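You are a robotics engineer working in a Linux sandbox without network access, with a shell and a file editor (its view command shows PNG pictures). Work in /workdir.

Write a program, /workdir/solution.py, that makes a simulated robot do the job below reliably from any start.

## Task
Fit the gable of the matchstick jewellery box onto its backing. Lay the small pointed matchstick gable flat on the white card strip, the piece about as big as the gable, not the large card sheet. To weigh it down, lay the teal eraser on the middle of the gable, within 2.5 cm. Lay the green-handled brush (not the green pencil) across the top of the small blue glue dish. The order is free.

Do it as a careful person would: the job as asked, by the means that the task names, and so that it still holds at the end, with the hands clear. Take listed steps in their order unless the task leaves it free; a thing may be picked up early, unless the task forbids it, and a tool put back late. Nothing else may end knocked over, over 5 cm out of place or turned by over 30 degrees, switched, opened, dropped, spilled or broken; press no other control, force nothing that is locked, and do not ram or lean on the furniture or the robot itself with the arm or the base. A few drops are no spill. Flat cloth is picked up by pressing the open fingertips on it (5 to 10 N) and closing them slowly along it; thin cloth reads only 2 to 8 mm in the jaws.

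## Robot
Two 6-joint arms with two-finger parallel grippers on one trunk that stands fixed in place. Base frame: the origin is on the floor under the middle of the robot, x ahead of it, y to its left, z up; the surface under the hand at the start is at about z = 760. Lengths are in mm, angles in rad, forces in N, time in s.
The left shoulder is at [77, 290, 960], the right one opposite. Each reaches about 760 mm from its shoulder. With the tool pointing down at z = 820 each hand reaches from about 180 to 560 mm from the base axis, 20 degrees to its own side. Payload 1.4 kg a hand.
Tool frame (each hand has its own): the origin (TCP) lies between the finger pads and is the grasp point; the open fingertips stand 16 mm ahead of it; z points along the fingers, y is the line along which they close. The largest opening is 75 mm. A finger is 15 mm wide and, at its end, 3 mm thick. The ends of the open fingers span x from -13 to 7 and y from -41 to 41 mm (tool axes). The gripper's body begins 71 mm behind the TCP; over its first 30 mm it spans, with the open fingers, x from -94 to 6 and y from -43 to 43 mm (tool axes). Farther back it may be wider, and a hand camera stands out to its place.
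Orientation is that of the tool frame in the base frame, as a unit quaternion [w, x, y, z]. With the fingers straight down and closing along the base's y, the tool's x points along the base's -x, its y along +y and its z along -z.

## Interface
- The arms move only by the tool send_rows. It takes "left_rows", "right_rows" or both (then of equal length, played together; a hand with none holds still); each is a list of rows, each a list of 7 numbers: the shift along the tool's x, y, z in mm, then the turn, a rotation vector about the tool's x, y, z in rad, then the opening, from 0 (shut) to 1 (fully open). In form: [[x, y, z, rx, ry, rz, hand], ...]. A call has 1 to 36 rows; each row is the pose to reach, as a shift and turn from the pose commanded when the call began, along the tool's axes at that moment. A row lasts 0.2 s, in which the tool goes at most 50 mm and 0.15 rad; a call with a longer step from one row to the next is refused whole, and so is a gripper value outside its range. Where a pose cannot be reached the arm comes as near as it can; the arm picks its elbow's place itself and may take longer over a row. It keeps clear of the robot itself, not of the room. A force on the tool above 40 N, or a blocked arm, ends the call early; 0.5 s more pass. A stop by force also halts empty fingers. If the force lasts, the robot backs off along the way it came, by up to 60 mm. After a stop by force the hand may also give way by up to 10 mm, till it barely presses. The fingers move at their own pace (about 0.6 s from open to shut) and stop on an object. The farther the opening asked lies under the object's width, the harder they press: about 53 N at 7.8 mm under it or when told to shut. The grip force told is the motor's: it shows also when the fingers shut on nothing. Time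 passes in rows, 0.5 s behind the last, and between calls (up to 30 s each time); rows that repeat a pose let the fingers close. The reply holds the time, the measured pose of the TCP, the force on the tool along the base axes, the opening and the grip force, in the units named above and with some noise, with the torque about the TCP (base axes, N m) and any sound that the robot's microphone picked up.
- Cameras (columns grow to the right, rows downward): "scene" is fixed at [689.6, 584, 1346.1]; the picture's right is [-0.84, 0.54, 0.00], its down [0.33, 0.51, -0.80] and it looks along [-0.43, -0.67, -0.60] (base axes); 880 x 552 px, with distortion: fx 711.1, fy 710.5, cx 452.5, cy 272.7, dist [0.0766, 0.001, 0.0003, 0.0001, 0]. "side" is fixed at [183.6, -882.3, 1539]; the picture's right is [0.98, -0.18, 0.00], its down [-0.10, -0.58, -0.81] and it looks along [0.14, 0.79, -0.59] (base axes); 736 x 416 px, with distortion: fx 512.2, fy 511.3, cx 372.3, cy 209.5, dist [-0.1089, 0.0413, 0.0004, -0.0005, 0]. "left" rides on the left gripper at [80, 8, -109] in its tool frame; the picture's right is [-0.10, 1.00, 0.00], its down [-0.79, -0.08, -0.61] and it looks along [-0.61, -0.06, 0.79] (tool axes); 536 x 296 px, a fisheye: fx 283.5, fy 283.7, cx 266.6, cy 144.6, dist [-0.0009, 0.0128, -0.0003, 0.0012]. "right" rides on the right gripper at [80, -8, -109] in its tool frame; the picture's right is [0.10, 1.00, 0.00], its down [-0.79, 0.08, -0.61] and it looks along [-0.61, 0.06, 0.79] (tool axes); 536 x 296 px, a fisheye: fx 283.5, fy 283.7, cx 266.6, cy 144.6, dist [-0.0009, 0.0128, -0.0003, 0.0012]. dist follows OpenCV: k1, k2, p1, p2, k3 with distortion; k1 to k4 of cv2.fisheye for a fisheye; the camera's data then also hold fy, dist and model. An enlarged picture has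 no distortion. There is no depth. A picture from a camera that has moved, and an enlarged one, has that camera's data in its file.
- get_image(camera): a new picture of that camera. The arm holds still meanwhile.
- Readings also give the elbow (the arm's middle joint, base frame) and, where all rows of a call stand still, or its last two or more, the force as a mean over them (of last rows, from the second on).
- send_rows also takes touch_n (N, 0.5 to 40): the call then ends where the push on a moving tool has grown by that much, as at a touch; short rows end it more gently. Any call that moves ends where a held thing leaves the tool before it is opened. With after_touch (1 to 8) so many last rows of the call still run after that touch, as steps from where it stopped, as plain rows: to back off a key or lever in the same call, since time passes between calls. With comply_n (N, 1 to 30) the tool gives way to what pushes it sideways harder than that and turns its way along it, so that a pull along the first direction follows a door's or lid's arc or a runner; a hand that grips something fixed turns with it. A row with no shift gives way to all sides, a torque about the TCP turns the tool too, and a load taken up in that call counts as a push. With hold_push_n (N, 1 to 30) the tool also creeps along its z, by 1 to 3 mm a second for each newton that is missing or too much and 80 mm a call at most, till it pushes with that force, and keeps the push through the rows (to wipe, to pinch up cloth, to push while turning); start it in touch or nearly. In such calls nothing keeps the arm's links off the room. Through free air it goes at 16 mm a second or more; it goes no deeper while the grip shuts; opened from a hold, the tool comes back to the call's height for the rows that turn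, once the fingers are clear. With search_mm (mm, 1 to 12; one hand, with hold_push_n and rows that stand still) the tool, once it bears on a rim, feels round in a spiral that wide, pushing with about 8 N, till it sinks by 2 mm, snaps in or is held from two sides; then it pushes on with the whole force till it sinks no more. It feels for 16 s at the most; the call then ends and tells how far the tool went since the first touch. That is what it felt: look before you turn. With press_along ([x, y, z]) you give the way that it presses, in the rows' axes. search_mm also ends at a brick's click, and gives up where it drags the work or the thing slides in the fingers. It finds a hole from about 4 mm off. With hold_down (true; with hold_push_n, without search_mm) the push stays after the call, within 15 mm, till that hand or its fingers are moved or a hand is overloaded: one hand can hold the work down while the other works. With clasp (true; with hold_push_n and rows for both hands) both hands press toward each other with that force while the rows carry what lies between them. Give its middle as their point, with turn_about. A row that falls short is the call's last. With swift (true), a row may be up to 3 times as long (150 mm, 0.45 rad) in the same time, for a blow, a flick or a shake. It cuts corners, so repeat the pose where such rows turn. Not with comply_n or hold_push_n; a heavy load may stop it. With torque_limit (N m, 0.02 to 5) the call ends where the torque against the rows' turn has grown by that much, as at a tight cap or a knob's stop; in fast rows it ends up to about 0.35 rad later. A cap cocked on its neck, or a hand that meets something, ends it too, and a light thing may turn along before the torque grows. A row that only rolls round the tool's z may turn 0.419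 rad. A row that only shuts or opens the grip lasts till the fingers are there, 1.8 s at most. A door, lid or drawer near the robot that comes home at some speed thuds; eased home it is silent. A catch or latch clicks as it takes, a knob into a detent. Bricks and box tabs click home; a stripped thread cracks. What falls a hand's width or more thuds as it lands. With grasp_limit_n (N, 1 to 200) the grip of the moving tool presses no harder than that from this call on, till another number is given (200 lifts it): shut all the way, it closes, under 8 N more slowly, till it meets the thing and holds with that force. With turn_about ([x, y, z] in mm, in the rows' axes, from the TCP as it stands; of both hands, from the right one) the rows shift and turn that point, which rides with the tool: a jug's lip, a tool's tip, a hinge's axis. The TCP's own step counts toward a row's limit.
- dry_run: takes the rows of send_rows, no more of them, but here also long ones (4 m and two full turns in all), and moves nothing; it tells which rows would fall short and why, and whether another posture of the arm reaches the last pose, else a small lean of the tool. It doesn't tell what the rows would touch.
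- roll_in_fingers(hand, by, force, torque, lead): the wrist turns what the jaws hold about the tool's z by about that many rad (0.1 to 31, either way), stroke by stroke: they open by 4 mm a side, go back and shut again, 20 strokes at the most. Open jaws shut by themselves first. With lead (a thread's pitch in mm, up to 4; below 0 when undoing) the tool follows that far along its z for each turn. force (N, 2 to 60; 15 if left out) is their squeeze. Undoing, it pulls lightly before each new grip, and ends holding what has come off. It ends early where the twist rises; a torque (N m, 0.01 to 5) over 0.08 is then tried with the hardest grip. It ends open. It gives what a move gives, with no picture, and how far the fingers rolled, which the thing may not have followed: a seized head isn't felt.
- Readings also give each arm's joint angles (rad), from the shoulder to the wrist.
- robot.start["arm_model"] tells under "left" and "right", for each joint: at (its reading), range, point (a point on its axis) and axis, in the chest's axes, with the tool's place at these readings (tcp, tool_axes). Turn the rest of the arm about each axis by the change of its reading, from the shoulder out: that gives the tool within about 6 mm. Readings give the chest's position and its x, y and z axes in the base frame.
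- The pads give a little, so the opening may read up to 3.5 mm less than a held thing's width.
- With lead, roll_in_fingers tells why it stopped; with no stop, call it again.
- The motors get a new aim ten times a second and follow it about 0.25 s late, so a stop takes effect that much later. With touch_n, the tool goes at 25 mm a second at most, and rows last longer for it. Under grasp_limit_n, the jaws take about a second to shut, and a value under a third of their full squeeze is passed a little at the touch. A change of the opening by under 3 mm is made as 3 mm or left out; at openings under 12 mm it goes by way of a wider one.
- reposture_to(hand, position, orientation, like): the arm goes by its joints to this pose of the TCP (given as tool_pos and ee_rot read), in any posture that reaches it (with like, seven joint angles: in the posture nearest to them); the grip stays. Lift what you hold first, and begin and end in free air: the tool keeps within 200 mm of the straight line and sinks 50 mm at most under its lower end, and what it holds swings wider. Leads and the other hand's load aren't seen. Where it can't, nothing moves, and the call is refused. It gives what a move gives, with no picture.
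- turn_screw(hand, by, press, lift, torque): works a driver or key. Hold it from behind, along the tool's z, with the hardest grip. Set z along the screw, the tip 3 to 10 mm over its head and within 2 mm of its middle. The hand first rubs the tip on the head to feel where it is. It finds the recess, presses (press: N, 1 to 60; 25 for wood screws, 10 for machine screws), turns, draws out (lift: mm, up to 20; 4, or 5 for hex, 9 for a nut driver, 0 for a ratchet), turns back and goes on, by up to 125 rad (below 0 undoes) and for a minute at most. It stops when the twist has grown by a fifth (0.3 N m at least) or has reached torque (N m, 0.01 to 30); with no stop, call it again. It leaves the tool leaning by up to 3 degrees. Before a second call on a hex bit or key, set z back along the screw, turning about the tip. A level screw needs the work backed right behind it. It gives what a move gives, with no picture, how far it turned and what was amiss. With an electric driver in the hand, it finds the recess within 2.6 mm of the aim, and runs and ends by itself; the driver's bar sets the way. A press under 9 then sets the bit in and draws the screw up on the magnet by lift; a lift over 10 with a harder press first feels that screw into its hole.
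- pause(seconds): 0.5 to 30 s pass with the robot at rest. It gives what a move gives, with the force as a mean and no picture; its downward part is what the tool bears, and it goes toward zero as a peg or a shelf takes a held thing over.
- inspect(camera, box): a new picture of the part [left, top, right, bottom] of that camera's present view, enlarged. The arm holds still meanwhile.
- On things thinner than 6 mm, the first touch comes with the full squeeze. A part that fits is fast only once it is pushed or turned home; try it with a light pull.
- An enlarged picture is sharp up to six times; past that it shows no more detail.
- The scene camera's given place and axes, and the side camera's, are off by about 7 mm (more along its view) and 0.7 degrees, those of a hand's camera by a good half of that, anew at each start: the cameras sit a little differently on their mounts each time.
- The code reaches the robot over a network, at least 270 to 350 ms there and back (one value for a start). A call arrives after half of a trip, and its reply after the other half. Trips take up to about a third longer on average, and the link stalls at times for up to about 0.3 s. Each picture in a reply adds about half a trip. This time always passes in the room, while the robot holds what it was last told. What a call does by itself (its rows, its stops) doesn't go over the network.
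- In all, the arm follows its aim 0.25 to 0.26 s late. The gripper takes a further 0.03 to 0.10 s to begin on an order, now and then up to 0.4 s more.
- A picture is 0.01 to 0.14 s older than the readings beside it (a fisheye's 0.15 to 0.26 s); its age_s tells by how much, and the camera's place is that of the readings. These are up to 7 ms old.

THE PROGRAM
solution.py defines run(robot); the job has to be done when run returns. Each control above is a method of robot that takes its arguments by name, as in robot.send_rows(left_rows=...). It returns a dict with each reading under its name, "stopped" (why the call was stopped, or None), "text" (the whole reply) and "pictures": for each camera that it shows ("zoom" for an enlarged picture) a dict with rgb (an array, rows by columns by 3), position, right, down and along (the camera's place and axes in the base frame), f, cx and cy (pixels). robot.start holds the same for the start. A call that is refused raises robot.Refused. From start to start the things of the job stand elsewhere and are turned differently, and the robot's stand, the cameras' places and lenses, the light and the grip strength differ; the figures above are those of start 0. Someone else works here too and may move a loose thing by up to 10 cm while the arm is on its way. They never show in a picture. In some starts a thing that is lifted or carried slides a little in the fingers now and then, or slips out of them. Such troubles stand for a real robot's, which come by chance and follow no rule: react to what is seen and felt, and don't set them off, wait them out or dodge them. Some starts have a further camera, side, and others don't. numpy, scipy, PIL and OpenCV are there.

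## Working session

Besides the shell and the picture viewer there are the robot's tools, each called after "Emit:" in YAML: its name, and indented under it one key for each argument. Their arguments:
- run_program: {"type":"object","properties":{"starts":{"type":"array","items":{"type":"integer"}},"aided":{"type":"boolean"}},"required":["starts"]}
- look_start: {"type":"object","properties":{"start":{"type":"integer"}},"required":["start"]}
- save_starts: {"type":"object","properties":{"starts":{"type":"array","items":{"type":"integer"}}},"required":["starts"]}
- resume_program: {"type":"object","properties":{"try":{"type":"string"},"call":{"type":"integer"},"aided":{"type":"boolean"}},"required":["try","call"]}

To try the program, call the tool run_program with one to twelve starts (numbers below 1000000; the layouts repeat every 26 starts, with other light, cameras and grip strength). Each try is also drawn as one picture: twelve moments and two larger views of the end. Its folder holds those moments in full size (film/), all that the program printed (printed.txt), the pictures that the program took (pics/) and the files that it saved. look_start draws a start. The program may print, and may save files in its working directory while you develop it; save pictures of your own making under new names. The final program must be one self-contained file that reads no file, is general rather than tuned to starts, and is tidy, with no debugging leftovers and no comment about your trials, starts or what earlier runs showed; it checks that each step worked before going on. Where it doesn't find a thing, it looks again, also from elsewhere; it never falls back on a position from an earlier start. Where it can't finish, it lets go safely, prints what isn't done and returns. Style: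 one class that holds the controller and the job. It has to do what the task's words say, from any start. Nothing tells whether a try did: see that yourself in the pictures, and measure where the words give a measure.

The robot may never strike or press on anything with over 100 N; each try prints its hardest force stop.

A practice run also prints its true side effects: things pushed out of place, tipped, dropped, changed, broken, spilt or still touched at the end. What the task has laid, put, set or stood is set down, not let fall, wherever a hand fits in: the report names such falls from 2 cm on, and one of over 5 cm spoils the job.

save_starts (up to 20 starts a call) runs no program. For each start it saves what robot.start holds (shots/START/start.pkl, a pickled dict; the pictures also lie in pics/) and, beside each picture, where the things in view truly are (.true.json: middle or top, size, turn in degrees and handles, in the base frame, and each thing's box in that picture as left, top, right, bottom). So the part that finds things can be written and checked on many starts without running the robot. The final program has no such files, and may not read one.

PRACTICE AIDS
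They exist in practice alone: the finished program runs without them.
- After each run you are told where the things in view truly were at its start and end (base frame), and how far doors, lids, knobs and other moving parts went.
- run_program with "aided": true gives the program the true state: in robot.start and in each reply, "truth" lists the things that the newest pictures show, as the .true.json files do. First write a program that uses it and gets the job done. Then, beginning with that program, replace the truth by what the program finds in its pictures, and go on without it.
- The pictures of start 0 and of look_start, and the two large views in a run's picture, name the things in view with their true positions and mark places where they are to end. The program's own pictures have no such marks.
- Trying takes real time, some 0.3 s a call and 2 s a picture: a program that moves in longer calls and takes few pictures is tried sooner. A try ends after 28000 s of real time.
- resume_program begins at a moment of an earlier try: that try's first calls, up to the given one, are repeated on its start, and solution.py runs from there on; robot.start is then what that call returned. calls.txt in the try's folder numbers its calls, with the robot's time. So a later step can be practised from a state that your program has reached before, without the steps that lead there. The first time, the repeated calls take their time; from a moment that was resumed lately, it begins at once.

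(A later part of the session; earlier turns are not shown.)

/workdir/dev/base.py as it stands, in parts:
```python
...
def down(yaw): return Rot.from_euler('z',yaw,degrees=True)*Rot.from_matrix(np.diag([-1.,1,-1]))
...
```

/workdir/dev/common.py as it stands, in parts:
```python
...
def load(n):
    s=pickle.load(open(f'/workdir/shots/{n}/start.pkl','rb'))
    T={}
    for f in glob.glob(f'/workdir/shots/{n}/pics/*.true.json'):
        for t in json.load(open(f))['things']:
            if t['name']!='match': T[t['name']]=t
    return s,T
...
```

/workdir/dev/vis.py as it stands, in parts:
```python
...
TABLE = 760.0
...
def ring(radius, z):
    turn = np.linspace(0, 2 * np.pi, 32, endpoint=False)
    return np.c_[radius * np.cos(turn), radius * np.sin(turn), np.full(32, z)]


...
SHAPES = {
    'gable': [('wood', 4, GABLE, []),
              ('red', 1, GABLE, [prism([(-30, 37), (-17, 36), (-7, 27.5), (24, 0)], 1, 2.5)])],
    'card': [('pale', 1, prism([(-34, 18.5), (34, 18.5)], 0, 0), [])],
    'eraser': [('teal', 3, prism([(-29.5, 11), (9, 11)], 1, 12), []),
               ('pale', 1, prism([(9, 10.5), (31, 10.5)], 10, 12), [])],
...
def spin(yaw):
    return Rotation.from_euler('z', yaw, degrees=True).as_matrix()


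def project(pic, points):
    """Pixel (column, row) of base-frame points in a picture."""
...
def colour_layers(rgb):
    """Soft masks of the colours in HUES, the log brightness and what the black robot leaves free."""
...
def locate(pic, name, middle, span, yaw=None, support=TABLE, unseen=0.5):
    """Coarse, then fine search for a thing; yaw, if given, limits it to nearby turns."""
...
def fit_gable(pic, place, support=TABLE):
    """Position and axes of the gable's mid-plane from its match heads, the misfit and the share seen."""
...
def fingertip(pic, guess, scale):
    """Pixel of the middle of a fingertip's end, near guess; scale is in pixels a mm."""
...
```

View /workdir/dev/a.png

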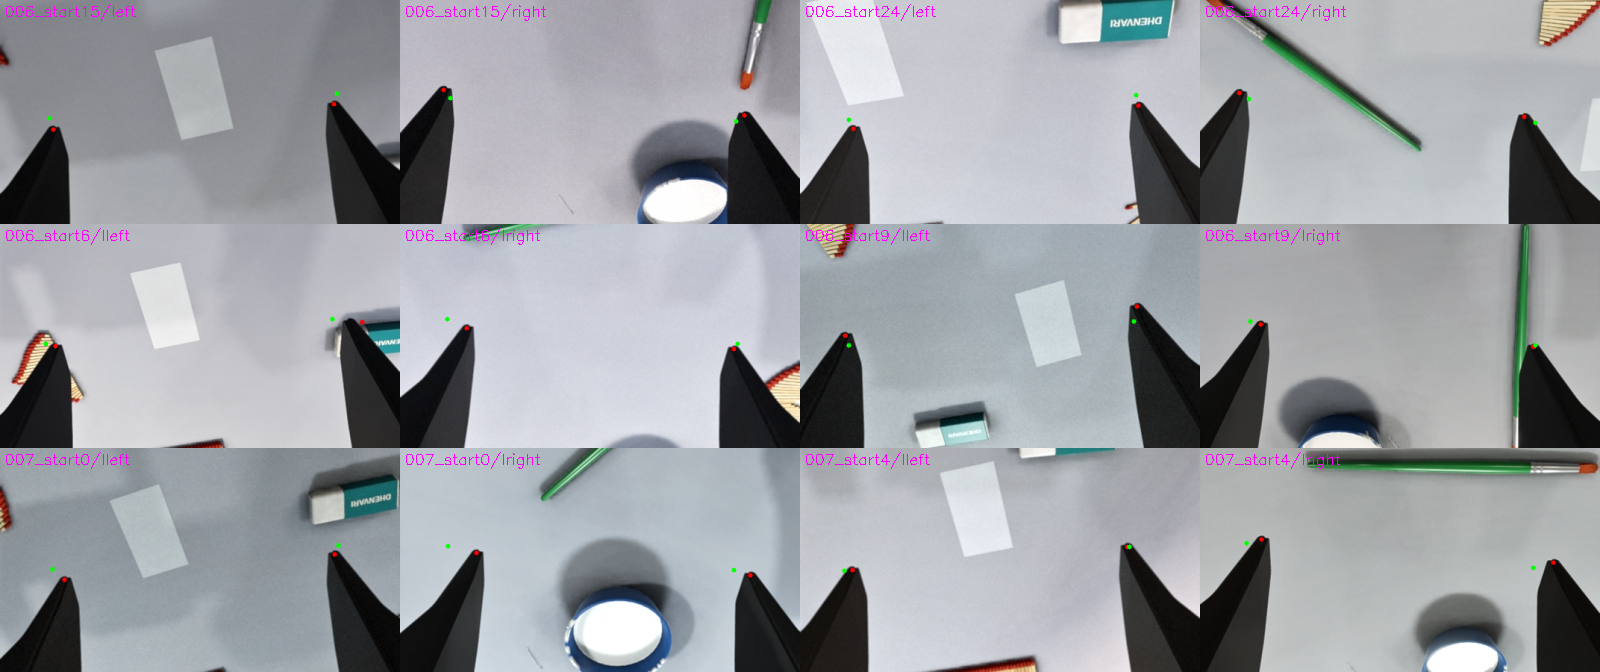

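```bash
cd /workdir/dev; cat > ctl.py <<'E'


def attitude(angles):
    """Tool axes for yaw, pitch (fingers leaning ahead) and roll in degrees; all zero points straight down."""
    yaw, pitch, roll = angles
    return Rotation.from_euler('ZYX', [yaw, -pitch, roll], degrees=True).as_matrix() @ DOWN


def wrap(angle, period=360):
    return (angle + period / 2) % period - period / 2


def shifted(place, offset):
    """The place (x, y, yaw) that lies at offset (along, across, turn) in the axes of place."""
    return np.asarray(place, float) + spin(place[2]) @ offset


def relative(place, other):
    """The offset that shifts place to other."""
    offset = spin(place[2]).T @ (np.asarray(other) - place)
    return np.r_[offset[:2], wrap(offset[2])]


HANDS = ('left', 'right')
DOWN = np.diag([-1.0, 1, -1])
TIP = np.array([0.5, 0, 16])  # middle between the fingertips' ends, in the tool frame
JOINTS = [0, 1, 3, 4, 5, 6]
OPEN = 75
HOVER = TABLE + 70
GRIPS = {
    'gable': dict(at=(5.5, 0.9, 90), open=64, shut=40, widths=(44, 54), force=12, clear=0),
    'eraser': dict(at=(0, 0, 0), open=42, shut=0, widths=(8, 26), force=15, clear=4),
    'brush': dict(at=(5, 0, 0), open=28, shut=0, widths=(3, 11), force=20, clear=0),
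}
FOUND = {'gable': 0.7, 'card': 0.72, 'eraser': 0.55, 'brush': 0.48, 'dish': 0.55}


class Job:
    """Poses are arrays [x, y, z, yaw, pitch, roll] of the fingertips; places are [x, y, yaw] of things."""

    def __init__(self, robot):
        self.robot = robot
        self.state = robot.start
        self.model = robot.start['arm_model']
        self.opening = dict.fromkeys(HANDS, OPEN)
        self.tilt = {hand: np.zeros(3) for hand in HANDS}
        self.sag = dict.fromkeys(HANDS, 0.0)
        self.mount = {}
        self.places = {}

    # Arms

    def bearing(self, hand, point):
        axis = self.model[hand]['point'][0]
        return np.degrees(np.arctan2(point[1] - axis[1], point[0] - axis[0]))

    def skew(self, hand, point):
        """The turn from the tool's axes as they are read to the true ones."""
        return Rotation.from_rotvec(spin(self.bearing(hand, point)) @ self.tilt[hand]).as_matrix()

    def reading(self, hand):
        w, x, y, z = self.state[hand + '_ee_rot']
        return np.array(self.state[hand + '_tool_pos']), Rotation.from_quat([x, y, z, w]).as_matrix()

    def tool(self, hand):
        """Best knowledge of where the TCP and the tool's axes truly are."""
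        tcp, axes = self.reading(hand)
        return tcp + [0, 0, self.sag[hand]], self.skew(hand, tcp) @ axes

    def pose(self, hand):
        tcp, axes = self.tool(hand)
        angles = Rotation.from_matrix(axes @ DOWN).as_euler('ZYX', degrees=True) * [1, -1, 1]
        return self.unwound(hand, np.r_[tcp + axes @ TIP, angles])

    def unwound(self, hand, pose):
        """The same pose with its yaw within half a turn of the arm's bearing, as the wrist turns."""
        bearing = self.bearing(hand, pose)
        return np.r_[pose[:3], bearing + wrap(pose[3] - bearing), pose[4:]]

    def reading_at(self, hand, pose):
        axes = attitude(pose[3:])
        tcp = pose[:3] - axes @ TIP - [0, 0, self.sag[hand]]
        return tcp, self.skew(hand, tcp).T @ axes

    def margin(self, hand, pose):
        """How far (rad) the joints stay from their stops in a pose; negative where it is out of reach."""
        arm = self.model[hand]
        tcp, axes = self.reading_at(hand, pose)
        limits = np.array(arm['range'])[JOINTS]
        sense, bearing = np.sign(arm['axis'][0][2]), self.bearing(hand, pose)
        angles = np.array([sense * np.radians(bearing), 0.8, 1.3, 1.04, 1.57,
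                           sense * np.radians(wrap(bearing - pose[3]))])
        for _ in range(14):
            turn, shift = np.eye(3), np.array(self.robot.start['chest position'])
            hinges, points = [], []
            for joint, angle in zip(JOINTS, angles):
                hinge, point = np.array(arm['axis'][joint]), np.array(arm['point'][joint])
                hinges.append(turn @ hinge)
                points.append(turn @ point + shift)
                step = cv2.Rodrigues(hinge * (angle - arm['at'][joint]))[0]
                shift, turn = shift + turn @ (point - step @ point), turn @ step
            reached = turn @ arm['tcp'] + shift
            error = np.r_[(tcp - reached) / 200, cv2.Rodrigues(axes @ arm['tool_axes'] @ turn.T)[0].ravel()]
            if np.linalg.norm(error) < 3e-3:
                return min(*(angles - limits[:, 0]), *(limits[:, 1] - angles), (angles[2] - 0.25) / 3)
            jacobian = np.c_[np.cross(hinges, reached - points) / 200, hinges].T
            change = np.linalg.solve(jacobian.T @ jacobian + 1e-4 * np.eye(6), jacobian.T @ error)
            angles += change * min(1, 0.4 / abs(change).max())
        return -1.0
E
cat > tplan.py <<'E'
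import os; os.environ['OMP_NUM_THREADS']='1'; os.environ['OPENBLAS_NUM_THREADS']='1'
from common import load
exec(open('vis.py').read()+open('ctl.py').read())
import types,itertools,time
np.set_printoptions(suppress=True,precision=2,linewidth=200)
N={'gable':'matchstick gable','card':'card strip','eraser':'eraser','brush':'glue brush','dish':'glue dish'}
for n in range(40):
    s,T=load(n); j=Job(types.SimpleNamespace(start=s))
    P={k:np.array([*T[v]['centre'][:2],T[v].get('yaw',7)+(12 if k=='gable' else 0)]) for k,v in N.items()}
    def m(h,pl,pitch,zs): return min(j.margin(h,np.array([pl[0],pl[1],760+z,pl[2],pitch,0])) for z in zs)
    out=f'{n:2d} '
    for name,goals,zs in(('gable',[shifted(P['card'],[0,0,a]) for a in(90,-90)],(0,45)),('brush',[np.r_[P['dish'][:2],a] for a in range(0,360,30)],(27,60))):
        res=[]
        for pitch in (0,10,-10,20,-20,30):
            best=(-1,'')
            for h,flip in itertools.product(HANDS,(0,180)):
                off=np.array(GRIPS[name]['at'])+[0,0,flip]
                a=m(h,shifted(P[name],off),pitch,(0,55))
                if a<0.02: continue
                b=max(m(h,shifted(g,off),pitch,zs) for g in goals)
                best=max(best,(min(a,b),h[0]))
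            if best[0]>0.03: res.append(f'{pitch}{best[1]}{best[0]:.2f}')
        out+=f"{name}{P[name].astype(int)}->{goals[0][:2].astype(int)} {' '.join(res[:3])} | "
    print(out)
E
time python tplan.py
```

```text
 0 gable[337 -10 136]->[400 100] 0l0.41 10l0.44 -10l0.33 | brush[ 341 -133  137]->[ 496 -140] 0r0.33 10r0.33 -10r0.34 | 
 1 gable[299 -75 -65]->[400 100] 0l0.36 10l0.35 -10l0.33 | brush[ 385 -215  132]->[ 572 -182] 0r0.13 10r0.06 -10r0.18 | 
 2 gable[282   0 -91]->[400 150] 0l0.44 10l0.50 -10l0.36 | brush[424  28 163]->[ 562 -172] 0r0.14 10r0.12 -10r0.09 | 
 3 gable[ 286 -121 -130]->[400 100] 0l0.05 10l0.27 20l0.38 | brush[ 376 -223   32]->[ 561 -116] 0r0.08 -10r0.16 20r0.22 | 
 4 gable[294 -84 -46]->[400 100] 0l0.36 10l0.34 -10l0.31 | brush[ 346 -127   90]->[ 513 -104] 0r0.23 10r0.22 -10r0.24 | 
 5 gable[ 247 -120   54]->[350  50] 0r0.26 10r0.36 -10r0.08 | brush[ 348 -218  101]->[ 528 -178] 0r0.29 10r0.27 -10r0.31 | 
 6 gable[447  41 -79]->[400 150] 0l0.19 10l0.30 20l0.38 | brush[318 -94 112]->[553 -39] -10r0.09 20r0.11 -20r0.17 | 
 7 gable[304 -57 106]->[400 100] 0l0.37 10l0.40 -10l0.33 | brush[436 -41  -9]->[ 517 -130] 0r0.23 10r0.24 20r0.36 | 
 8 gable[299 -88  93]->[400  50] 0l0.29 10l0.35 -10l0.21 | brush[ 350 -208  -14]->[ 619 -259] 20r0.07 -20r0.15 30r0.29 | 
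 9 gable[280 -32 106]->[400 100] 0l0.41 10l0.47 -10l0.33 | brush[ 451 -115   10]->[ 536 -236] 0r0.27 10r0.26 20r0.38 | 
10 gable[ 339 -132 -122]->[400 100] 10l0.11 20l0.28 30l0.39 | brush[ 425 -181  104]->[ 587 -107] 20r0.14 30r0.28 | 
11 gable[277 -36 -16]->[400 100] 0l0.39 10l0.45 -10l0.32 | brush[ 323 -160  145]->[ 519 -123] 0r0.24 10r0.24 -10r0.28 | 
12 gable[447 -52  82]->[400  50] 10r0.24 20r0.35 30r0.42 | brush[ 332 -205  129]->[ 595 -216] -10r0.13 20r0.23 -20r0.18 | 
13 gable[264  71  -7]->[350 150] 0l0.54 10l0.60 -10l0.47 | brush[ 339 -145   57]->[456 -58] 0r0.31 10r0.31 -10r0.30 | 
14 gable[276  12  -2]->[400 150] 0l0.45 10l0.52 -10l0.37 | brush[ 405 -119  -84]->[ 538 -135] 0r0.23 10r0.19 -10r0.27 | 
15 gable[347 -39  46]->[400 100] 0l0.25 10l0.37 20l0.47 | brush[ 330 -100    5]->[ 515 -112] 0r0.24 10r0.22 -10r0.25 | 
16 gable[ 289   61 -115]->[400 150] 0l0.44 10l0.51 -10l0.36 | brush[ 341  -64 -158]->[544 -90] 0r0.13 -10r0.20 20r0.28 | 
17 gable[240  68 -18]->[350  50] 0l0.45 10l0.51 -10l0.38 | brush[ 370 -246   -7]->[ 545 -237] 0r0.25 10r0.23 -10r0.26 | 
18 gable[301 118 -68]->[400 100] 0l0.40 10l0.47 -10l0.31 | brush[454 -54  86]->[ 529 -181] 0r0.22 10r0.25 20r0.36 | 
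19 gable[ 289   63 -102]->[400 100] 0l0.40 10l0.47 -10l0.31 | brush[315 -67  15]->[ 496 -132] 0r0.32 10r0.30 -10r0.33 | 
20 gable[ 304   85 -154]->[350 150] 0l0.52 10l0.59 -10l0.45 | brush[307 -86 141]->[486 -91] 0r0.29 10r0.30 -10r0.29 | 
21 gable[268 -24 179]->[350 100] 0l0.42 10l0.49 -10l0.34 | brush[ 364 -251   89]->[ 506 -135] 0r0.30 10r0.29 -10r0.31 | 
22 gable[304   1 -39]->[400  50] 0l0.36 10l0.43 -10l0.27 | brush[ 361 -193   -3]->[ 566 -165] 0r0.13 -10r0.17 20r0.25 | 
23 gable[ 400 -124   67]->[450 100] 20l0.20 30l0.33 | brush[439 -29   7]->[ 558 -123] 0r0.12 20r0.24 30r0.37 | 
24 gable[293  46  96]->[400 100] 0l0.41 10l0.48 -10l0.33 | brush[ 360 -123 -128]->[ 582 -135] 20r0.21 -20r0.10 30r0.35 | 
25 gable[383  20 183]->[400 150] 0l0.34 10l0.41 -10l0.24 | brush[313 -88 149]->[ 558 -176] 0r0.19 10r0.15 -10r0.22 | 
26 gable[337 -10 136]->[400 100] 0l0.41 10l0.44 -10l0.33 | brush[ 341 -133  138]->[ 496 -140] 0r0.33 10r0.33 -10r0.34 | 
27 gable[299 -75 -65]->[400 100] 0l0.36 10l0.35 -10l0.33 | brush[ 385 -215  133]->[ 572 -182] 0r0.13 10r0.06 -10r0.18 | 
28 gable[282   0 -91]->[400 150] 0l0.44 10l0.50 -10l0.36 | brush[424  28 163]->[ 562 -172] 0r0.14 10r0.13 -10r0.10 | 
29 gable[ 286 -121 -130]->[400 100] 0l0.06 10l0.27 20l0.38 | brush[ 376 -223   32]->[ 561 -116] 0r0.08 -10r0.16 20r0.22 | 
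30 gable[294 -84 -46]->[400 100] 0l0.36 10l0.34 -10l0.31 | brush[ 346 -127   90]->[ 513 -104] 0r0.23 10r0.22 -10r0.24 | 
31 gable[ 247 -120   54]->[350  50] 0r0.26 10r0.35 -10r0.08 | brush[ 348 -218  101]->[ 528 -178] 0r0.29 10r0.27 -10r0.31 | 
32 gable[447  41 -79]->[400 150] 0l0.19 10l0.30 20l0.38 | brush[318 -94 112]->[553 -39] -10r0.09 20r0.11 -20r0.17 | 
33 gable[304 -57 106]->[400 100] 0l0.37 10l0.40 -10l0.33 | brush[436 -41  -9]->[ 517 -130] 0r0.23 10r0.24 20r0.36 | 
34 gable[299 -88  93]->[400  50] 0l0.29 10l0.35 -10l0.21 | brush[ 350 -208  -14]->[ 619 -259] 20r0.07 -20r0.15 30r0.29 | 
35 gable[280 -32 106]->[400 100] 0l0.41 10l0.47 -10l0.33 | brush[ 451 -115   10]->[ 536 -236] 0r0.27 10r0.26 20r0.38 | 
36 gable[ 339 -132 -122]->[400 100] 10l0.10 20l0.28 30l0.39 | brush[ 425 -181  104]->[ 587 -107] 20r0.14 30r0.28 | 
37 gable[277 -36 -16]->[400 100] 0l0.39 10l0.45 -10l0.32 | brush[ 323 -160  145]->[ 519 -123] 0r0.24 10r0.24 -10r0.28 | 
38 gable[447 -52  82]->[400  50] 10r0.24 20r0.35 30r0.42 | brush[ 332 -205  129]->[ 595 -216] -10r0.13 20r0.23 -20r0.18 | 
39 gable[264  71  -7]->[350 150] 0l0.54 10l0.60 -10l0.47 | brush[ 339 -145   57]->[456 -58] 0r0.31 10r0.31 -10r0.30 | 
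real	0m19.677s
user	0m19.518s
sys	0m0.110s
```

```bash
cd /workdir/dev; cat >> ctl.py <<'E'

    def move(self, hand, goal, pace=30, hold=1, **options):
        """One straight move at pace mm a row. It also makes up for the lag that the readings show."""
        start = self.pose(hand)
        way = self.unwound(hand, goal) - start
        count = int(max(np.linalg.norm(way[:3]), 4.5 * np.linalg.norm(way[3:])) / pace) + 1
        if count > 12:
            reply = self.move(hand, start + way * 10 / count, pace * 1.01, 0, **options)
            return reply if reply['stopped'] else self.move(hand, goal, pace, hold, **options)
        tcp, axes = self.reading(hand)
        rows = []
        for share in np.arange(1, count + 1) / count:
            to, turned = self.reading_at(hand, start + way * share)
            rows.append([*axes.T @ (to - tcp), *Rotation.from_matrix(axes.T @ turned).as_rotvec()])
        return self.send(hand, rows + rows[-1:] * hold, **options)

    def send(self, hand, rows, **options):
        rows = [[*map(float, row), self.opening[hand] / OPEN] for row in rows]
        self.state = self.robot.send_rows(**{hand + '_rows': rows}, **options)
        return self.state

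    def settle(self, hand, goal, within=1.5, pace=30):
        """Move until the soft joints have truly brought the hand to the goal."""
        for _ in range(6):
            self.move(hand, goal, pace)
            miss = self.unwound(hand, goal) - self.pose(hand)
            if np.linalg.norm(miss[:3]) < within and np.all(abs(miss[3:]) < within * np.array([1, 0.5, 0.25])):
                break
        return miss

    def park(self, hand):
        pose = self.pose(hand)
        goal = np.array([300, 340 if hand == 'left' else -340, TABLE + 175, 0, 0, 0])
        if np.linalg.norm(pose[:3] - goal[:3]) > 30:
            if pose[2] < HOVER - 15:
                self.settle(hand, np.r_[pose[:2], HOVER, pose[3:]], 10)
            self.move(hand, goal)

    # Cameras

    def picture(self, camera, box=None):
        """A new picture, or an enlarged part; that of a hand's camera is given its true place."""
        if box is None:
            pic = self.robot.get_image(camera=camera)['pictures'][camera]
        else:
            pic = self.robot.inspect(camera=camera, box=[int(edge) for edge in box])['pictures']['zoom']
        if camera not in self.mount:
            return pic
        (read_tcp, read_axes), (tcp, axes) = self.reading(camera), self.tool(camera)
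        shift, turn = self.mount[camera]
        true = {name: axes @ turn @ read_axes.T @ pic[name] for name in ('right', 'down', 'along')}
        return dict(pic, position=tcp + axes @ (read_axes.T @ (pic['position'] - read_tcp) + shift), **true)

    def calibrate(self, hand):
        """Find how the camera truly sits on the hand from where it shows the open fingertips."""
        ends = np.array([[5.5, side * (OPEN / 2 + 1.8), 14.9] for side in (-1, 1)])
        sightings = []
        for attempt in range(5):
            pic = self.picture(hand, [170, 50, 370, 180])
            tcp, axes = self.reading(hand)
            lens = {name: axes.T @ pic[name] for name in ('right', 'down', 'along')}
            lens = dict(pic, position=axes.T @ (pic['position'] - tcp), **lens)
            expected = project(lens, ends)
            scale = np.linalg.norm(expected[1] - expected[0]) / np.linalg.norm(ends[1] - ends[0])
            tips = np.array([fingertip(pic, pixel, scale) for pixel in expected])
            agreeing = [other for other in sightings if abs(other - tips).max() < 0.4 * scale]
            if agreeing:
                tips = (tips + agreeing[0]) / 2
                break
            sightings.append(tips)
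            if attempt == 0:
                self.park(hand)
            else:
                self.move(hand, self.pose(hand) + [10, 0, 0, 12 if hand == 'left' else -12, 0, 0])
        else:
            tips = np.median(sightings, 0)
        sight = ends.mean(0) - lens['position']

        def mount(error):
            return error[:3], Rotation.from_rotvec(sight / np.linalg.norm(sight) * error[3] / 100).as_matrix()

        def misfit(error):
            shift, turn = mount(error)
            return (project(lens, (ends - lens['position'] - shift) @ turn + lens['position']) - tips).ravel()

        self.mount[hand] = mount(least_squares(misfit, np.zeros(4)).x)

    def level(self, hand, pic):
        """Measure the gable, found in pic, closely. As it lies flat, it shows the hand's true lean and height."""
        place = self.places['gable']
        pixels = project(pic, ring(50, TABLE) + [*place[:2], 0])
        middle, half = pixels.mean(0), np.ptp(pixels, axis=0).max() / 2
        size = np.array(pic['rgb'].shape[1::-1])
        middle = np.clip(middle, half, size - half)
        close = self.picture(hand, [*middle - half, *middle + half])
        close['layers'] = colour_layers(close['rgb'])
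        position, axes, misfit, seen = fit_gable(close, place)
        lean = np.cross(axes[:, 2], [0, 0, 1])
        self.note('level', hand, misfit=misfit, seen=seen, lean=np.degrees(lean[:2]), z=position[2] - TABLE - 1.6)
        if misfit > 0.17 or seen < 0.9 or np.linalg.norm(lean) > np.radians(10):
            return False
        tcp = self.tool(hand)[0]
        upright = Rotation.from_rotvec(lean).as_matrix()
        position, axes = tcp + upright @ (position - tcp), upright @ axes
        self.tilt[hand] += spin(self.bearing(hand, tcp)).T @ lean
        self.sag[hand] += TABLE + 1.6 - position[2]
        self.places['gable'] = np.r_[position[:2], np.degrees(np.arctan2(axes[1, 0], axes[0, 0]))]
        return True

    def spot(self, pic, name, span, unseen=0.3, **options):
        """Look for a thing within span of where it was last seen, and remember where it is."""
        place, score = locate(pic, name, self.places[name], span, unseen=unseen, **options)
        self.note('spot', name, score=score, by=place - self.places[name])
        if score > FOUND[name]:
            self.places[name] = place
        return score > FOUND[name]
E
cat > exp1.py <<'E'

import pickle
np.set_printoptions(suppress=True,precision=2,linewidth=200)
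class Dbg(Job):
    def note(s,*a,**k): print(*a,*[f'{n}={np.round(v,2)}' for n,v in k.items()])
    def send(s,hand,rows,**o):
        r=super().send(hand,rows,**o)
        if r['stopped']: print('STOP',r['stopped'][:90])
        for k in r:
            if 'out of reach' in k: print(k)
        return r
def run(robot):
    j=Dbg(robot); pics=[]
    for h in HANDS: j.calibrate(h)
    sc=j.picture('scene')
    for k in SHAPES: j.places[k]=locate(sc,k,[440,0],[270,400])[0]
    h='left'
    def best():
        return max(((j.margin(h,np.r_[shifted(j.places['gable'],np.array(GRIPS['gable']['at'])+[0,0,f])[[0,1]],TABLE+50,j.places['gable'][2]+90+f,0,0]),f) for f in(0,180)))[1]
    def at(z):
        q=shifted(j.places['gable'],np.array(GRIPS['gable']['at'])+[0,0,f]); return np.array([q[0],q[1],TABLE+z,q[2],0,0])
    def meas(tag):
        p=j.picture(h,[170,0,366,196]); pics.append(p['rgb']); p['layers']=colour_layers(p['rgb']); c,A,e,seen=fit_gable(p,j.places['gable']); tcp,R=j.tool(h)
        rel=R.T@(c-tcp)-TIP; n=R.T@A[:,2]
        print(f"{tag:8s} readz {j.pose(h)[2]-TABLE:5.1f} err {(j.pose(h)-j.unwound(h,at(0)))[[0,1,4,5]]} | seen z {rel[2]+1.6:5.1f} xy {rel[:2]} lean {np.degrees(n[:2])} e {e:.2f} {seen:.2f} F {j.state[h+'_wrist_force'][2]:.1f} o {j.state[h+'_opening']:.1f} {j.state[h+'_grasp_force']:.0f}")
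    for i in range(3):
        f=best(); j.settle(h,at(70),5); p=j.picture(h); old=j.places['gable'].copy(); j.spot(p,'gable',120)
        if np.linalg.norm(j.places['gable'][:2]-old[:2])<30: break
    j.level(h,p)
    j.settle(h,at(28),2); p=j.picture(h); j.spot(p,'gable',20); j.level(h,p)
    j.opening[h]=64; j.settle(h,at(11),1.2); meas('low')
    j.move(h,at(-9),pace=3,touch_n=5); meas('touch')
    j.send(h,[[0]*6]*4,hold_push_n=5); meas('push')
    j.opening[h]=40; j.send(h,[[0]*6]*8,grasp_limit_n=12); meas('shut')
    for z in (4,4,4,10,24):
        j.move(h,at(z),pace=6); meas(f'up{z}')
    j.settle(h,at(11),1.5); j.move(h,at(-9),pace=3,touch_n=5); meas('down')
    j.opening[h]=62; j.send(h,[[0]*6]*4); meas('open'); j.settle(h,at(28),3); meas('end')
    pickle.dump(pics,open('pics.pkl','wb'))
E
cat vis.py ctl.py exp1.py > ../solution.py
```

```text
(no output)
```

Emit:
run_program:
  starts: [0,1,9]
  aided: true

```text
start 0: the program ran to its end; ended at 59 s after 46 calls; force stops 0; side effects: none; picture: runs/008_start0/film.png
truly, at the start (base frame, mm): matchstick gable middle [337.0, -10.0, 762.0], turned 124.0 degrees; card strip middle [400.0, 100.0, 760.0], its own corners [[364.0, 114.0, 760.0], [368.0, 77.0, 760.0], [436.0, 85.0, 760.0], [432.0, 122.0, 760.0]], 100% lying open; eraser middle [403.0, 249.0, 766.0], turned -90.0 degrees; glue brush middle [341.0, -133.0, 764.0], turned 137.0 degrees; glue dish middle [496.0, -140.0, 773.0], turned 27.0 degrees; varnish brush middle [602.0, -344.0, 766.0], turned -4.0 degrees; match middle [516.0, 301.0, 761.0], turned -66.0 degrees; match middle [530.0, 290.0, 761.0], turned -71.0 degrees; match middle [526.0, 306.0, 764.0], turned 33.0 degrees; long matchstick panel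 middle [588.0, 62.0, 763.0], turned -90.0 degrees; match middle [556.0, 274.0, 761.0], turned -43.0 degrees; match middle [536.0, 318.0, 761.0], turned 113.0 degrees; match middle [521.0, 336.0, 761.0], turned -92.0 degrees; match middle [536.0, 323.0, 764.0], turned 7.0 degrees; paint brush middle [596.0, -393.0, 765.0], turned 7.0 degrees; match middle [574.0, 290.0, 761.0], turned 106.0 degrees
truly, at the end (base frame, mm): matchstick gable middle [335.0, -8.0, 762.0], turned 124.0 degrees; card strip middle [400.0, 100.0, 760.0], its own corners [[364.0, 114.0, 760.0], [368.0, 77.0, 760.0], [436.0, 85.0, 760.0], [432.0, 122.0, 760.0]], 100% lying open; eraser middle [403.0, 249.0, 766.0], turned -90.0 degrees; glue brush middle [341.0, -133.0, 764.0], turned 137.0 degrees; glue dish middle [496.0, -140.0, 773.0], turned 27.0 degrees; long matchstick panel middle [588.0, 62.0, 763.0], turned -90.0 degrees; paint brush middle [596.0, -393.0, 765.0], turned 7.0 degrees; varnish brush middle [602.0, -344.0, 766.0], turned -4.0 degrees; tweezers middle [632.0, 263.0, 764.0], turned 93.0 degrees; tweezer leg middle [636.0, 251.0, 763.0], turned to -0.0 degrees (shut 0.0, open 4.0); match middle [580.0, 313.0, 761.0], turned -38.0 degrees; match middle [582.0, 322.0, 764.0], turned -4.0 degrees; match middle [563.0, 336.0, 764.0], turned 23.0 degrees
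truly, parts that move: tweezer leg turns from 0 (shut) to 4 (open) degrees: -0 at the start, -0 to -0 on the way, -0 at the end
spot gable score=0.89 by=[-13. -24.   5.]
level left misfit=0.09 seen=0.99 lean=[5.21 2.03] z=10.06
spot gable score=0.9 by=[ 0.   -1.    0.78]
level left misfit=0.11 seen=0.98 lean=[-0.   -0.15] z=3.42
low      readz  10.1 err [-0.2  -0.29 -0.1  -0.12] | seen z  11.5 xy [-0.6  -5.17] lean [ 0.3  -0.22] e 0.12 0.99 F 2.0 o 64.1 0
STOP stopped in row 7 (left hand): the force on the tool changed by as much as was asked; the c
touch    readz  -2.8 err [-0.11 -0.19 -0.11 -0.12] | seen z  -1.8 xy [-0.68 -5.52] lean [ 0.18 -0.79] e 0.12 0.94 F 0.4 o 64.1 0
push     readz  -3.7 err [-0.1  -0.49 -0.1  -0.12] | seen z  -1.8 xy [-0.64 -5.12] lean [ 0.16 -0.78] e 0.12 0.94 F 3.8 o 64.1 0
shut     readz  -3.9 err [-1.28  0.68 -0.07  0.25] | seen z  -1.7 xy [-0.41 -4.83] lean [ 0.2  -0.27] e 0.12 0.93 F 5.6 o 49.6 13
up4      readz  -3.3 err [-1.07  0.48 -0.05  0.24] | seen z  -2.3 xy [-0.49 -4.8 ] lean [ 0.07 -0.15] e 0.12 0.93 F 1.0 o 49.6 13
up4      readz  -0.7 err [ 1.38 -1.07 -0.06 -0.01] | seen z  -1.7 xy [-0.94 -4.73] lean [ 0.07 -0.04] e 0.12 0.94 F -0.1 o 49.6 13
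up4      readz   0.1 err [ 0.68 -0.86 -0.06 -0.  ] | seen z  -1.9 xy [-0.83 -5.07] lean [ 0.07 -0.01] e 0.12 0.94 F -2.9 o 49.6 13
up10     readz   9.5 err [-0.52  0.24 -0.06 -0.01] | seen z  -1.4 xy [-1.17 -5.32] lean [0.39 0.35] e 0.13 0.97 F -1.4 o 49.6 13
up24     readz  22.0 err [-2.73  2.72 -0.07  0.51] | seen z -46.8 xy [37.5  -7.53] lean [-39.8   -7.59] e 0.40 0.95 F -2.9 o 49.6 13
STOP stopped in row 6 (left hand): the force on the tool changed by as much as was asked; the c
down     readz  -3.1 err [-1.46  2.58  0.01  0.72] | seen z  -2.2 xy [-0.63 -4.91] lean [-0.02 -0.12] e 0.12 0.94 F -0.5 o 49.6 14
open     readz  -2.8 err [-3.06  3.24 -0.04  1.12] | seen z  -1.8 xy [-0.61 -6.81] lean [0.14 0.5 ] e 0.12 0.94 F -0.5 o 61.8 0
end      readz  27.3 err [-0.44  0.39  0.04  0.2 ] | seen z  27.3 xy [-0.63 -2.61] lean [-0.    0.44] e 0.12 1.00 F -2.9 o 61.8 0

start 1: the program ran to its end; ended at 69 s after 52 calls; force stops 0; side effects: none; picture: runs/008_start1/film.png
truly, at the start (base frame, mm): matchstick gable middle [299.0, -75.0, 762.0], turned -77.0 degrees; card strip middle [400.0, 100.0, 760.0], its own corners [[364.0, 114.0, 760.0], [368.0, 77.0, 760.0], [436.0, 85.0, 760.0], [432.0, 122.0, 760.0]], 100% lying open; eraser middle [435.0, 230.0, 766.0], turned -90.0 degrees; glue brush middle [385.0, -215.0, 764.0], turned 132.0 degrees; glue dish middle [572.0, -182.0, 773.0], turned -180.0 degrees; long matchstick panel middle [588.0, 62.0, 763.0], turned -90.0 degrees; match middle [516.0, 301.0, 761.0], turned -66.0 degrees; match middle [530.0, 290.0, 761.0], turned -71.0 degrees; match middle [526.0, 306.0, 764.0], turned 33.0 degrees; match middle [556.0, 274.0, 761.0], turned -43.0 degrees; match middle [536.0, 318.0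, 761.0], turned 113.0 degrees; match middle [521.0, 336.0, 761.0], turned -92.0 degrees; match middle [536.0, 323.0, 764.0], turned 7.0 degrees; match middle [574.0, 290.0, 761.0], turned 106.0 degrees; match middle [587.0, 274.0, 761.0], turned -114.0 degrees; match middle [533.0, 351.0, 761.0], turned -79.0 degrees
truly, at the end (base frame, mm): matchstick gable middle [299.0, -75.0, 762.0], turned -77.0 degrees; card strip middle [400.0, 100.0, 760.0], its own corners [[364.0, 114.0, 760.0], [368.0, 77.0, 760.0], [436.0, 85.0, 760.0], [432.0, 122.0, 760.0]], 100% lying open; eraser middle [435.0, 230.0, 766.0], turned -90.0 degrees; glue brush middle [385.0, -215.0, 764.0], turned 132.0 degrees; glue dish middle [572.0, -182.0, 773.0], turned -180.0 degrees; long matchstick panel middle [588.0, 62.0, 763.0], turned -90.0 degrees; paint brush middle [596.0, -393.0, 765.0], turned 7.0 degrees; varnish brush middle [602.0, -344.0, 766.0], turned -4.0 degrees; match middle [530.0, 290.0, 761.0], turned -71.0 degrees; match middle [556.0, 274.0, 761.0], turned -43.0 degrees; match middle [516.0, 301.0, 761.0], turned -66.0 degrees; match middle [526.0, 306.0, 764.0], turned 33.0 degrees; tweezers middle [632.0, 263.0, 764.0], turned 93.0 degrees
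spot gable score=0.89 by=[-8.  3.  0.]
level left misfit=0.09 seen=1.0 lean=[ 1.   -0.68] z=6.18
spot gable score=0.89 by=[  1.     2.   360.88]
level left misfit=0.1 seen=1.0 lean=[-0.03 -0.01] z=0.45
low      readz  10.9 err [0.06 0.63 0.03 0.01] | seen z  11.8 xy [-0.55 -5.4 ] lean [0.03 0.12] e 0.11 1.00 F 1.4 o 64.0 0
STOP stopped in row 8 (left hand): the force on the tool changed by as much as was asked; the c
touch    readz  -2.7 err [-0.19 -1.22 -0.03  0.26] | seen z  -2.2 xy [-0.21 -6.71] lean [0.01 0.3 ] e 0.12 1.00 F -0.3 o 64.0 0
push     readz  -3.8 err [-0.59 -1.52 -0.04  0.26] | seen z  -2.6 xy [ 0.05 -6.53] lean [-0.01  0.31] e 0.11 1.00 F 6.7 o 63.8 0
shut     readz  -3.7 err [ 0.38 -1.84 -0.23  0.42] | seen z  -2.7 xy [-0.22 -7.  ] lean [0.18 0.43] e 0.12 0.99 F 4.9 o 49.8 12
up4      readz  -3.2 err [ 0.77 -1.54 -0.23  0.42] | seen z  -2.8 xy [-0.2  -6.99] lean [0.14 0.49] e 0.12 0.99 F 0.9 o 49.8 12
up4      readz  -2.8 err [ 0.3  -0.29 -0.06  0.14] | seen z  -2.6 xy [-0.28 -7.19] lean [0.19 0.53] e 0.11 0.99 F -1.1 o 49.8 13
up4      readz  -0.9 err [-3.58  7.53  0.06 -2.  ] | seen z  -2.6 xy [-0.39 -6.68] lean [0.27 0.42] e 0.12 0.99 F -2.2 o 49.8 13
up10     readz   8.6 err [-0.95  0.91  0.29 -0.4 ] | seen z  -2.2 xy [-0.87 -6.73] lean [0.52 0.45] e 0.11 1.00 F -2.0 o 49.8 12
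up24     readz  23.6 err [ 0.5  -1.01  0.28  0.07] | seen z -10.0 xy [21.58 -3.68] lean [2.48 8.46] e 0.54 1.00 F -2.6 o 49.8 12
STOP stopped in row 4 (left hand): the force on the tool changed by as much as was asked; the c
down     readz   7.2 err [ 1.11 -1.52 -0.03  0.26] | seen z  -2.1 xy [-0.72 -6.94] lean [0.51 0.54] e 0.11 0.99 F -0.1 o 49.8 12
open     readz   7.0 err [ 1.18 -2.16  0.1   0.34] | seen z   7.3 xy [-0.74 -7.74] lean [0.03 0.4 ] e 0.11 1.00 F -0.2 o 61.7 0
end      readz  28.7 err [-0.45  0.26  0.   -0.1 ] | seen z  28.9 xy [-0.51 -4.49] lean [ 0.08 -0.11] e 0.11 1.00 F -1.8 o 61.7 0

start 9: the program ran to its end; ended at 66 s after 49 calls; force stops 0; side effects: none; picture: runs/008_start9/film.png
truly, at the start (base frame, mm): matchstick gable middle [280.0, -32.0, 762.0], turned 94.0 degrees; card strip middle [400.0, 100.0, 760.0], its own corners [[364.0, 114.0, 760.0], [368.0, 78.0, 760.0], [436.0, 86.0, 760.0], [432.0, 122.0, 760.0]], 100% lying open; eraser middle [484.0, 5.0, 766.0], turned -90.0 degrees; glue brush middle [451.0, -115.0, 764.0], turned 10.0 degrees; glue dish middle [536.0, -236.0, 773.0], turned -134.0 degrees; varnish brush middle [602.0, -344.0, 766.0], turned -4.0 degrees; paint brush middle [596.0, -393.0, 765.0], turned 7.0 degrees; long matchstick panel middle [588.0, 62.0, 763.0], turned -90.0 degrees; match middle [516.0, 301.0, 761.0], turned -66.0 degrees; match middle [530.0, 290.0, 761.0], turned -71.0 degrees; match middle [526.0, 306.0, 764.0], turned 33.0 degrees; match middle [556.0, 274.0, 761.0], turned -43.0 degrees; match middle [536.0, 319.0, 761.0], turned 113.0 degrees; match middle [521.0, 336.0, 761.0], turned -92.0 degrees; match middle [536.0, 323.0, 764.0], turned 7.0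 degrees
truly, at the end (base frame, mm): matchstick gable middle [278.0, -31.0, 762.0], turned 94.0 degrees; card strip middle [400.0, 100.0, 760.0], its own corners [[364.0, 114.0, 760.0], [368.0, 78.0, 760.0], [436.0, 86.0, 760.0], [432.0, 122.0, 760.0]], 100% lying open; eraser middle [484.0, 5.0, 766.0], turned -90.0 degrees; glue brush middle [451.0, -115.0, 764.0], turned 10.0 degrees; glue dish middle [536.0, -236.0, 773.0], turned -134.0 degrees; long matchstick panel middle [588.0, 62.0, 763.0], turned -90.0 degrees; paint brush middle [596.0, -393.0, 765.0], turned 7.0 degrees; varnish brush middle [602.0, -344.0, 766.0], turned -4.0 degrees; match middle [516.0, 301.0, 761.0], turned -66.0 degrees; match middle [530.0, 290.0, 761.0], turned -71.0 degrees; match middle [556.0, 274.0, 761.0], turned -43.0 degrees; match middle [526.0, 306.0, 764.0], turned 33.0 degrees; match middle [587.0, 274.0, 761.0], turned -114.0 degrees; match middle [536.0, 319.0, 761.0], turned 113.0 degrees; match middle [574.0, 290.0, 761.0], turned 106.0 degrees; match middle [536.0, 323.0, 764.0], turned 7.0 degrees
spot gable score=0.89 by=[  4. -14.   4.]
level left misfit=0.09 seen=1.0 lean=[3.14 0.87] z=7.67
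spot gable score=0.9 by=[ 1.   -2.    0.19]
level left misfit=0.1 seen=0.98 lean=[ 0.4  -0.14] z=0.96
low      readz  10.0 err [ 0.99 -0.51 -0.11 -0.15] | seen z  10.0 xy [-0.33 -4.98] lean [ 0.32 -0.36] e 0.11 0.98 F 0.9 o 64.0 0
STOP stopped in row 5 (left hand): the force on the tool changed by as much as was asked; the c
touch    readz   4.6 err [ 0.05  0.11  0.12 -0.19] | seen z   4.6 xy [-0.4  -5.41] lean [ 0.04 -0.6 ] e 0.11 0.98 F 0.0 o 64.0 0
push     readz  -1.2 err [ 1.46 -1.53  0.09 -0.31] | seen z  -0.7 xy [ 0.58 -4.4 ] lean [ 0.04 -0.48] e 0.11 0.99 F 1.7 o 64.0 0
shut     readz  -1.9 err [ 1.56 -0.93  0.09 -0.31] | seen z  -1.5 xy [ 0.72 -5.6 ] lean [ 0.05 -0.57] e 0.11 0.99 F 2.0 o 49.7 15
up4      readz  -1.5 err [-0.94  0.65 -0.01  0.41] | seen z  -1.8 xy [ 0.17 -5.2 ] lean [ 0.24 -0.49] e 0.11 0.98 F -0.9 o 49.7 15
up4      readz  -0.7 err [-1.93  2.67 -0.16  0.9 ] | seen z  -1.7 xy [ 0.79 -5.21] lean [ 0.2  -0.52] e 0.11 0.98 F -2.1 o 49.7 15
up4      readz   5.2 err [0.84 0.37 0.15 0.03] | seen z  -1.2 xy [ 0.06 -5.32] lean [ 0.38 -0.57] e 0.12 0.98 F -2.2 o 49.7 15
up10     readz   9.1 err [-0.09  1.03  0.02 -0.06] | seen z  -0.6 xy [ 0.22 -5.33] lean [ 0.44 -0.81] e 0.12 0.99 F -2.3 o 49.7 15
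up24     readz  22.5 err [-0.83  0.12 -0.03  0.3 ] | seen z -43.5 xy [31.4  -0.42] lean [-18.95  31.08] e 0.55 0.80 F -2.7 o 49.7 15
STOP stopped in row 9 (left hand): the force on the tool changed by as much as was asked; the c
down     readz  -1.8 err [-0.61  0.09 -0.11 -0.16] | seen z  -1.5 xy [ 0.53 -5.19] lean [ 0.21 -0.34] e 0.11 0.99 F 0.5 o 49.7 16
open     readz  -1.3 err [ 0.66 -3.42 -0.13 -0.97] | seen z  -1.3 xy [ 0.81 -1.24] lean [ 0.23 -1.22] e 0.11 0.98 F 0.9 o 61.6 0
end      readz  27.8 err [ 0.27 -0.22  0.26  0.01] | seen z  27.4 xy [ 1.22 -4.38] lean [ 0.05 -0.02] e 0.11 1.00 F -1.5 o 61.6 0
```

```bash
cd /workdir/dev; python - <<'E'
# does the height error follow a skew about the wrist?
import pickle,numpy as np
from scipy.spatial.transform import Rotation as Rot
import gfit2
np.set_printoptions(suppress=True,precision=1,linewidth=200)
th,V=pickle.load(open('ba2.pkl','rb'))
G={}
for v in V:
    t,R=gfit2.tool(v['st'],v['h']); n=Rot.from_rotvec(v['pose'][:3]).apply([0,0,1]); Q=Rot.from_rotvec(np.cross(n,[0,0,1])).as_matrix()
    G.setdefault((v['n'],v['h']),[]).append((t,R,Q,v['pose'][3:]))
for k,g in G.items():
    Qm=Rot.from_matrix([a[2] for a in g]).mean().as_matrix()
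    z=np.array([761.6-(t+Q@(c-t))[2] for t,R,Q,c in g]); pred=np.array([((Qm-np.eye(3))@R@[43,0,0])[2] for t,R,Q,c in g])
    print(k,z,z.std().round(2),(z-pred).std().round(2))
E
```

```text
(6, 'left') [-1.3 -1.3 -1.3 -0.8  0.1  0.5  0.4] 0.76 0.46
(15, 'right') [-1.4 -2.3 -2.4 -2.3 -2.4 -2.2 -1. ] 0.54 0.77
(15, 'left') [-6.2 -4.9 -4.6 -6.2 -8.5] 1.39 1.49
(24, 'right') [-6.3 -5.9 -6.6] 0.26 0.16
(24, 'left') [-2.5 -3.  -2.9 -2.6 -2.7 -2.3 -2. ] 0.33 0.79
(9, 'right') [-2.7 -2.9 -3.2 -3.6 -3.7 -2.9 -2.5] 0.42 0.38
(9, 'left') [-7.2 -6.3 -6.6 -7.2 -8.2] 0.67 1.49
```

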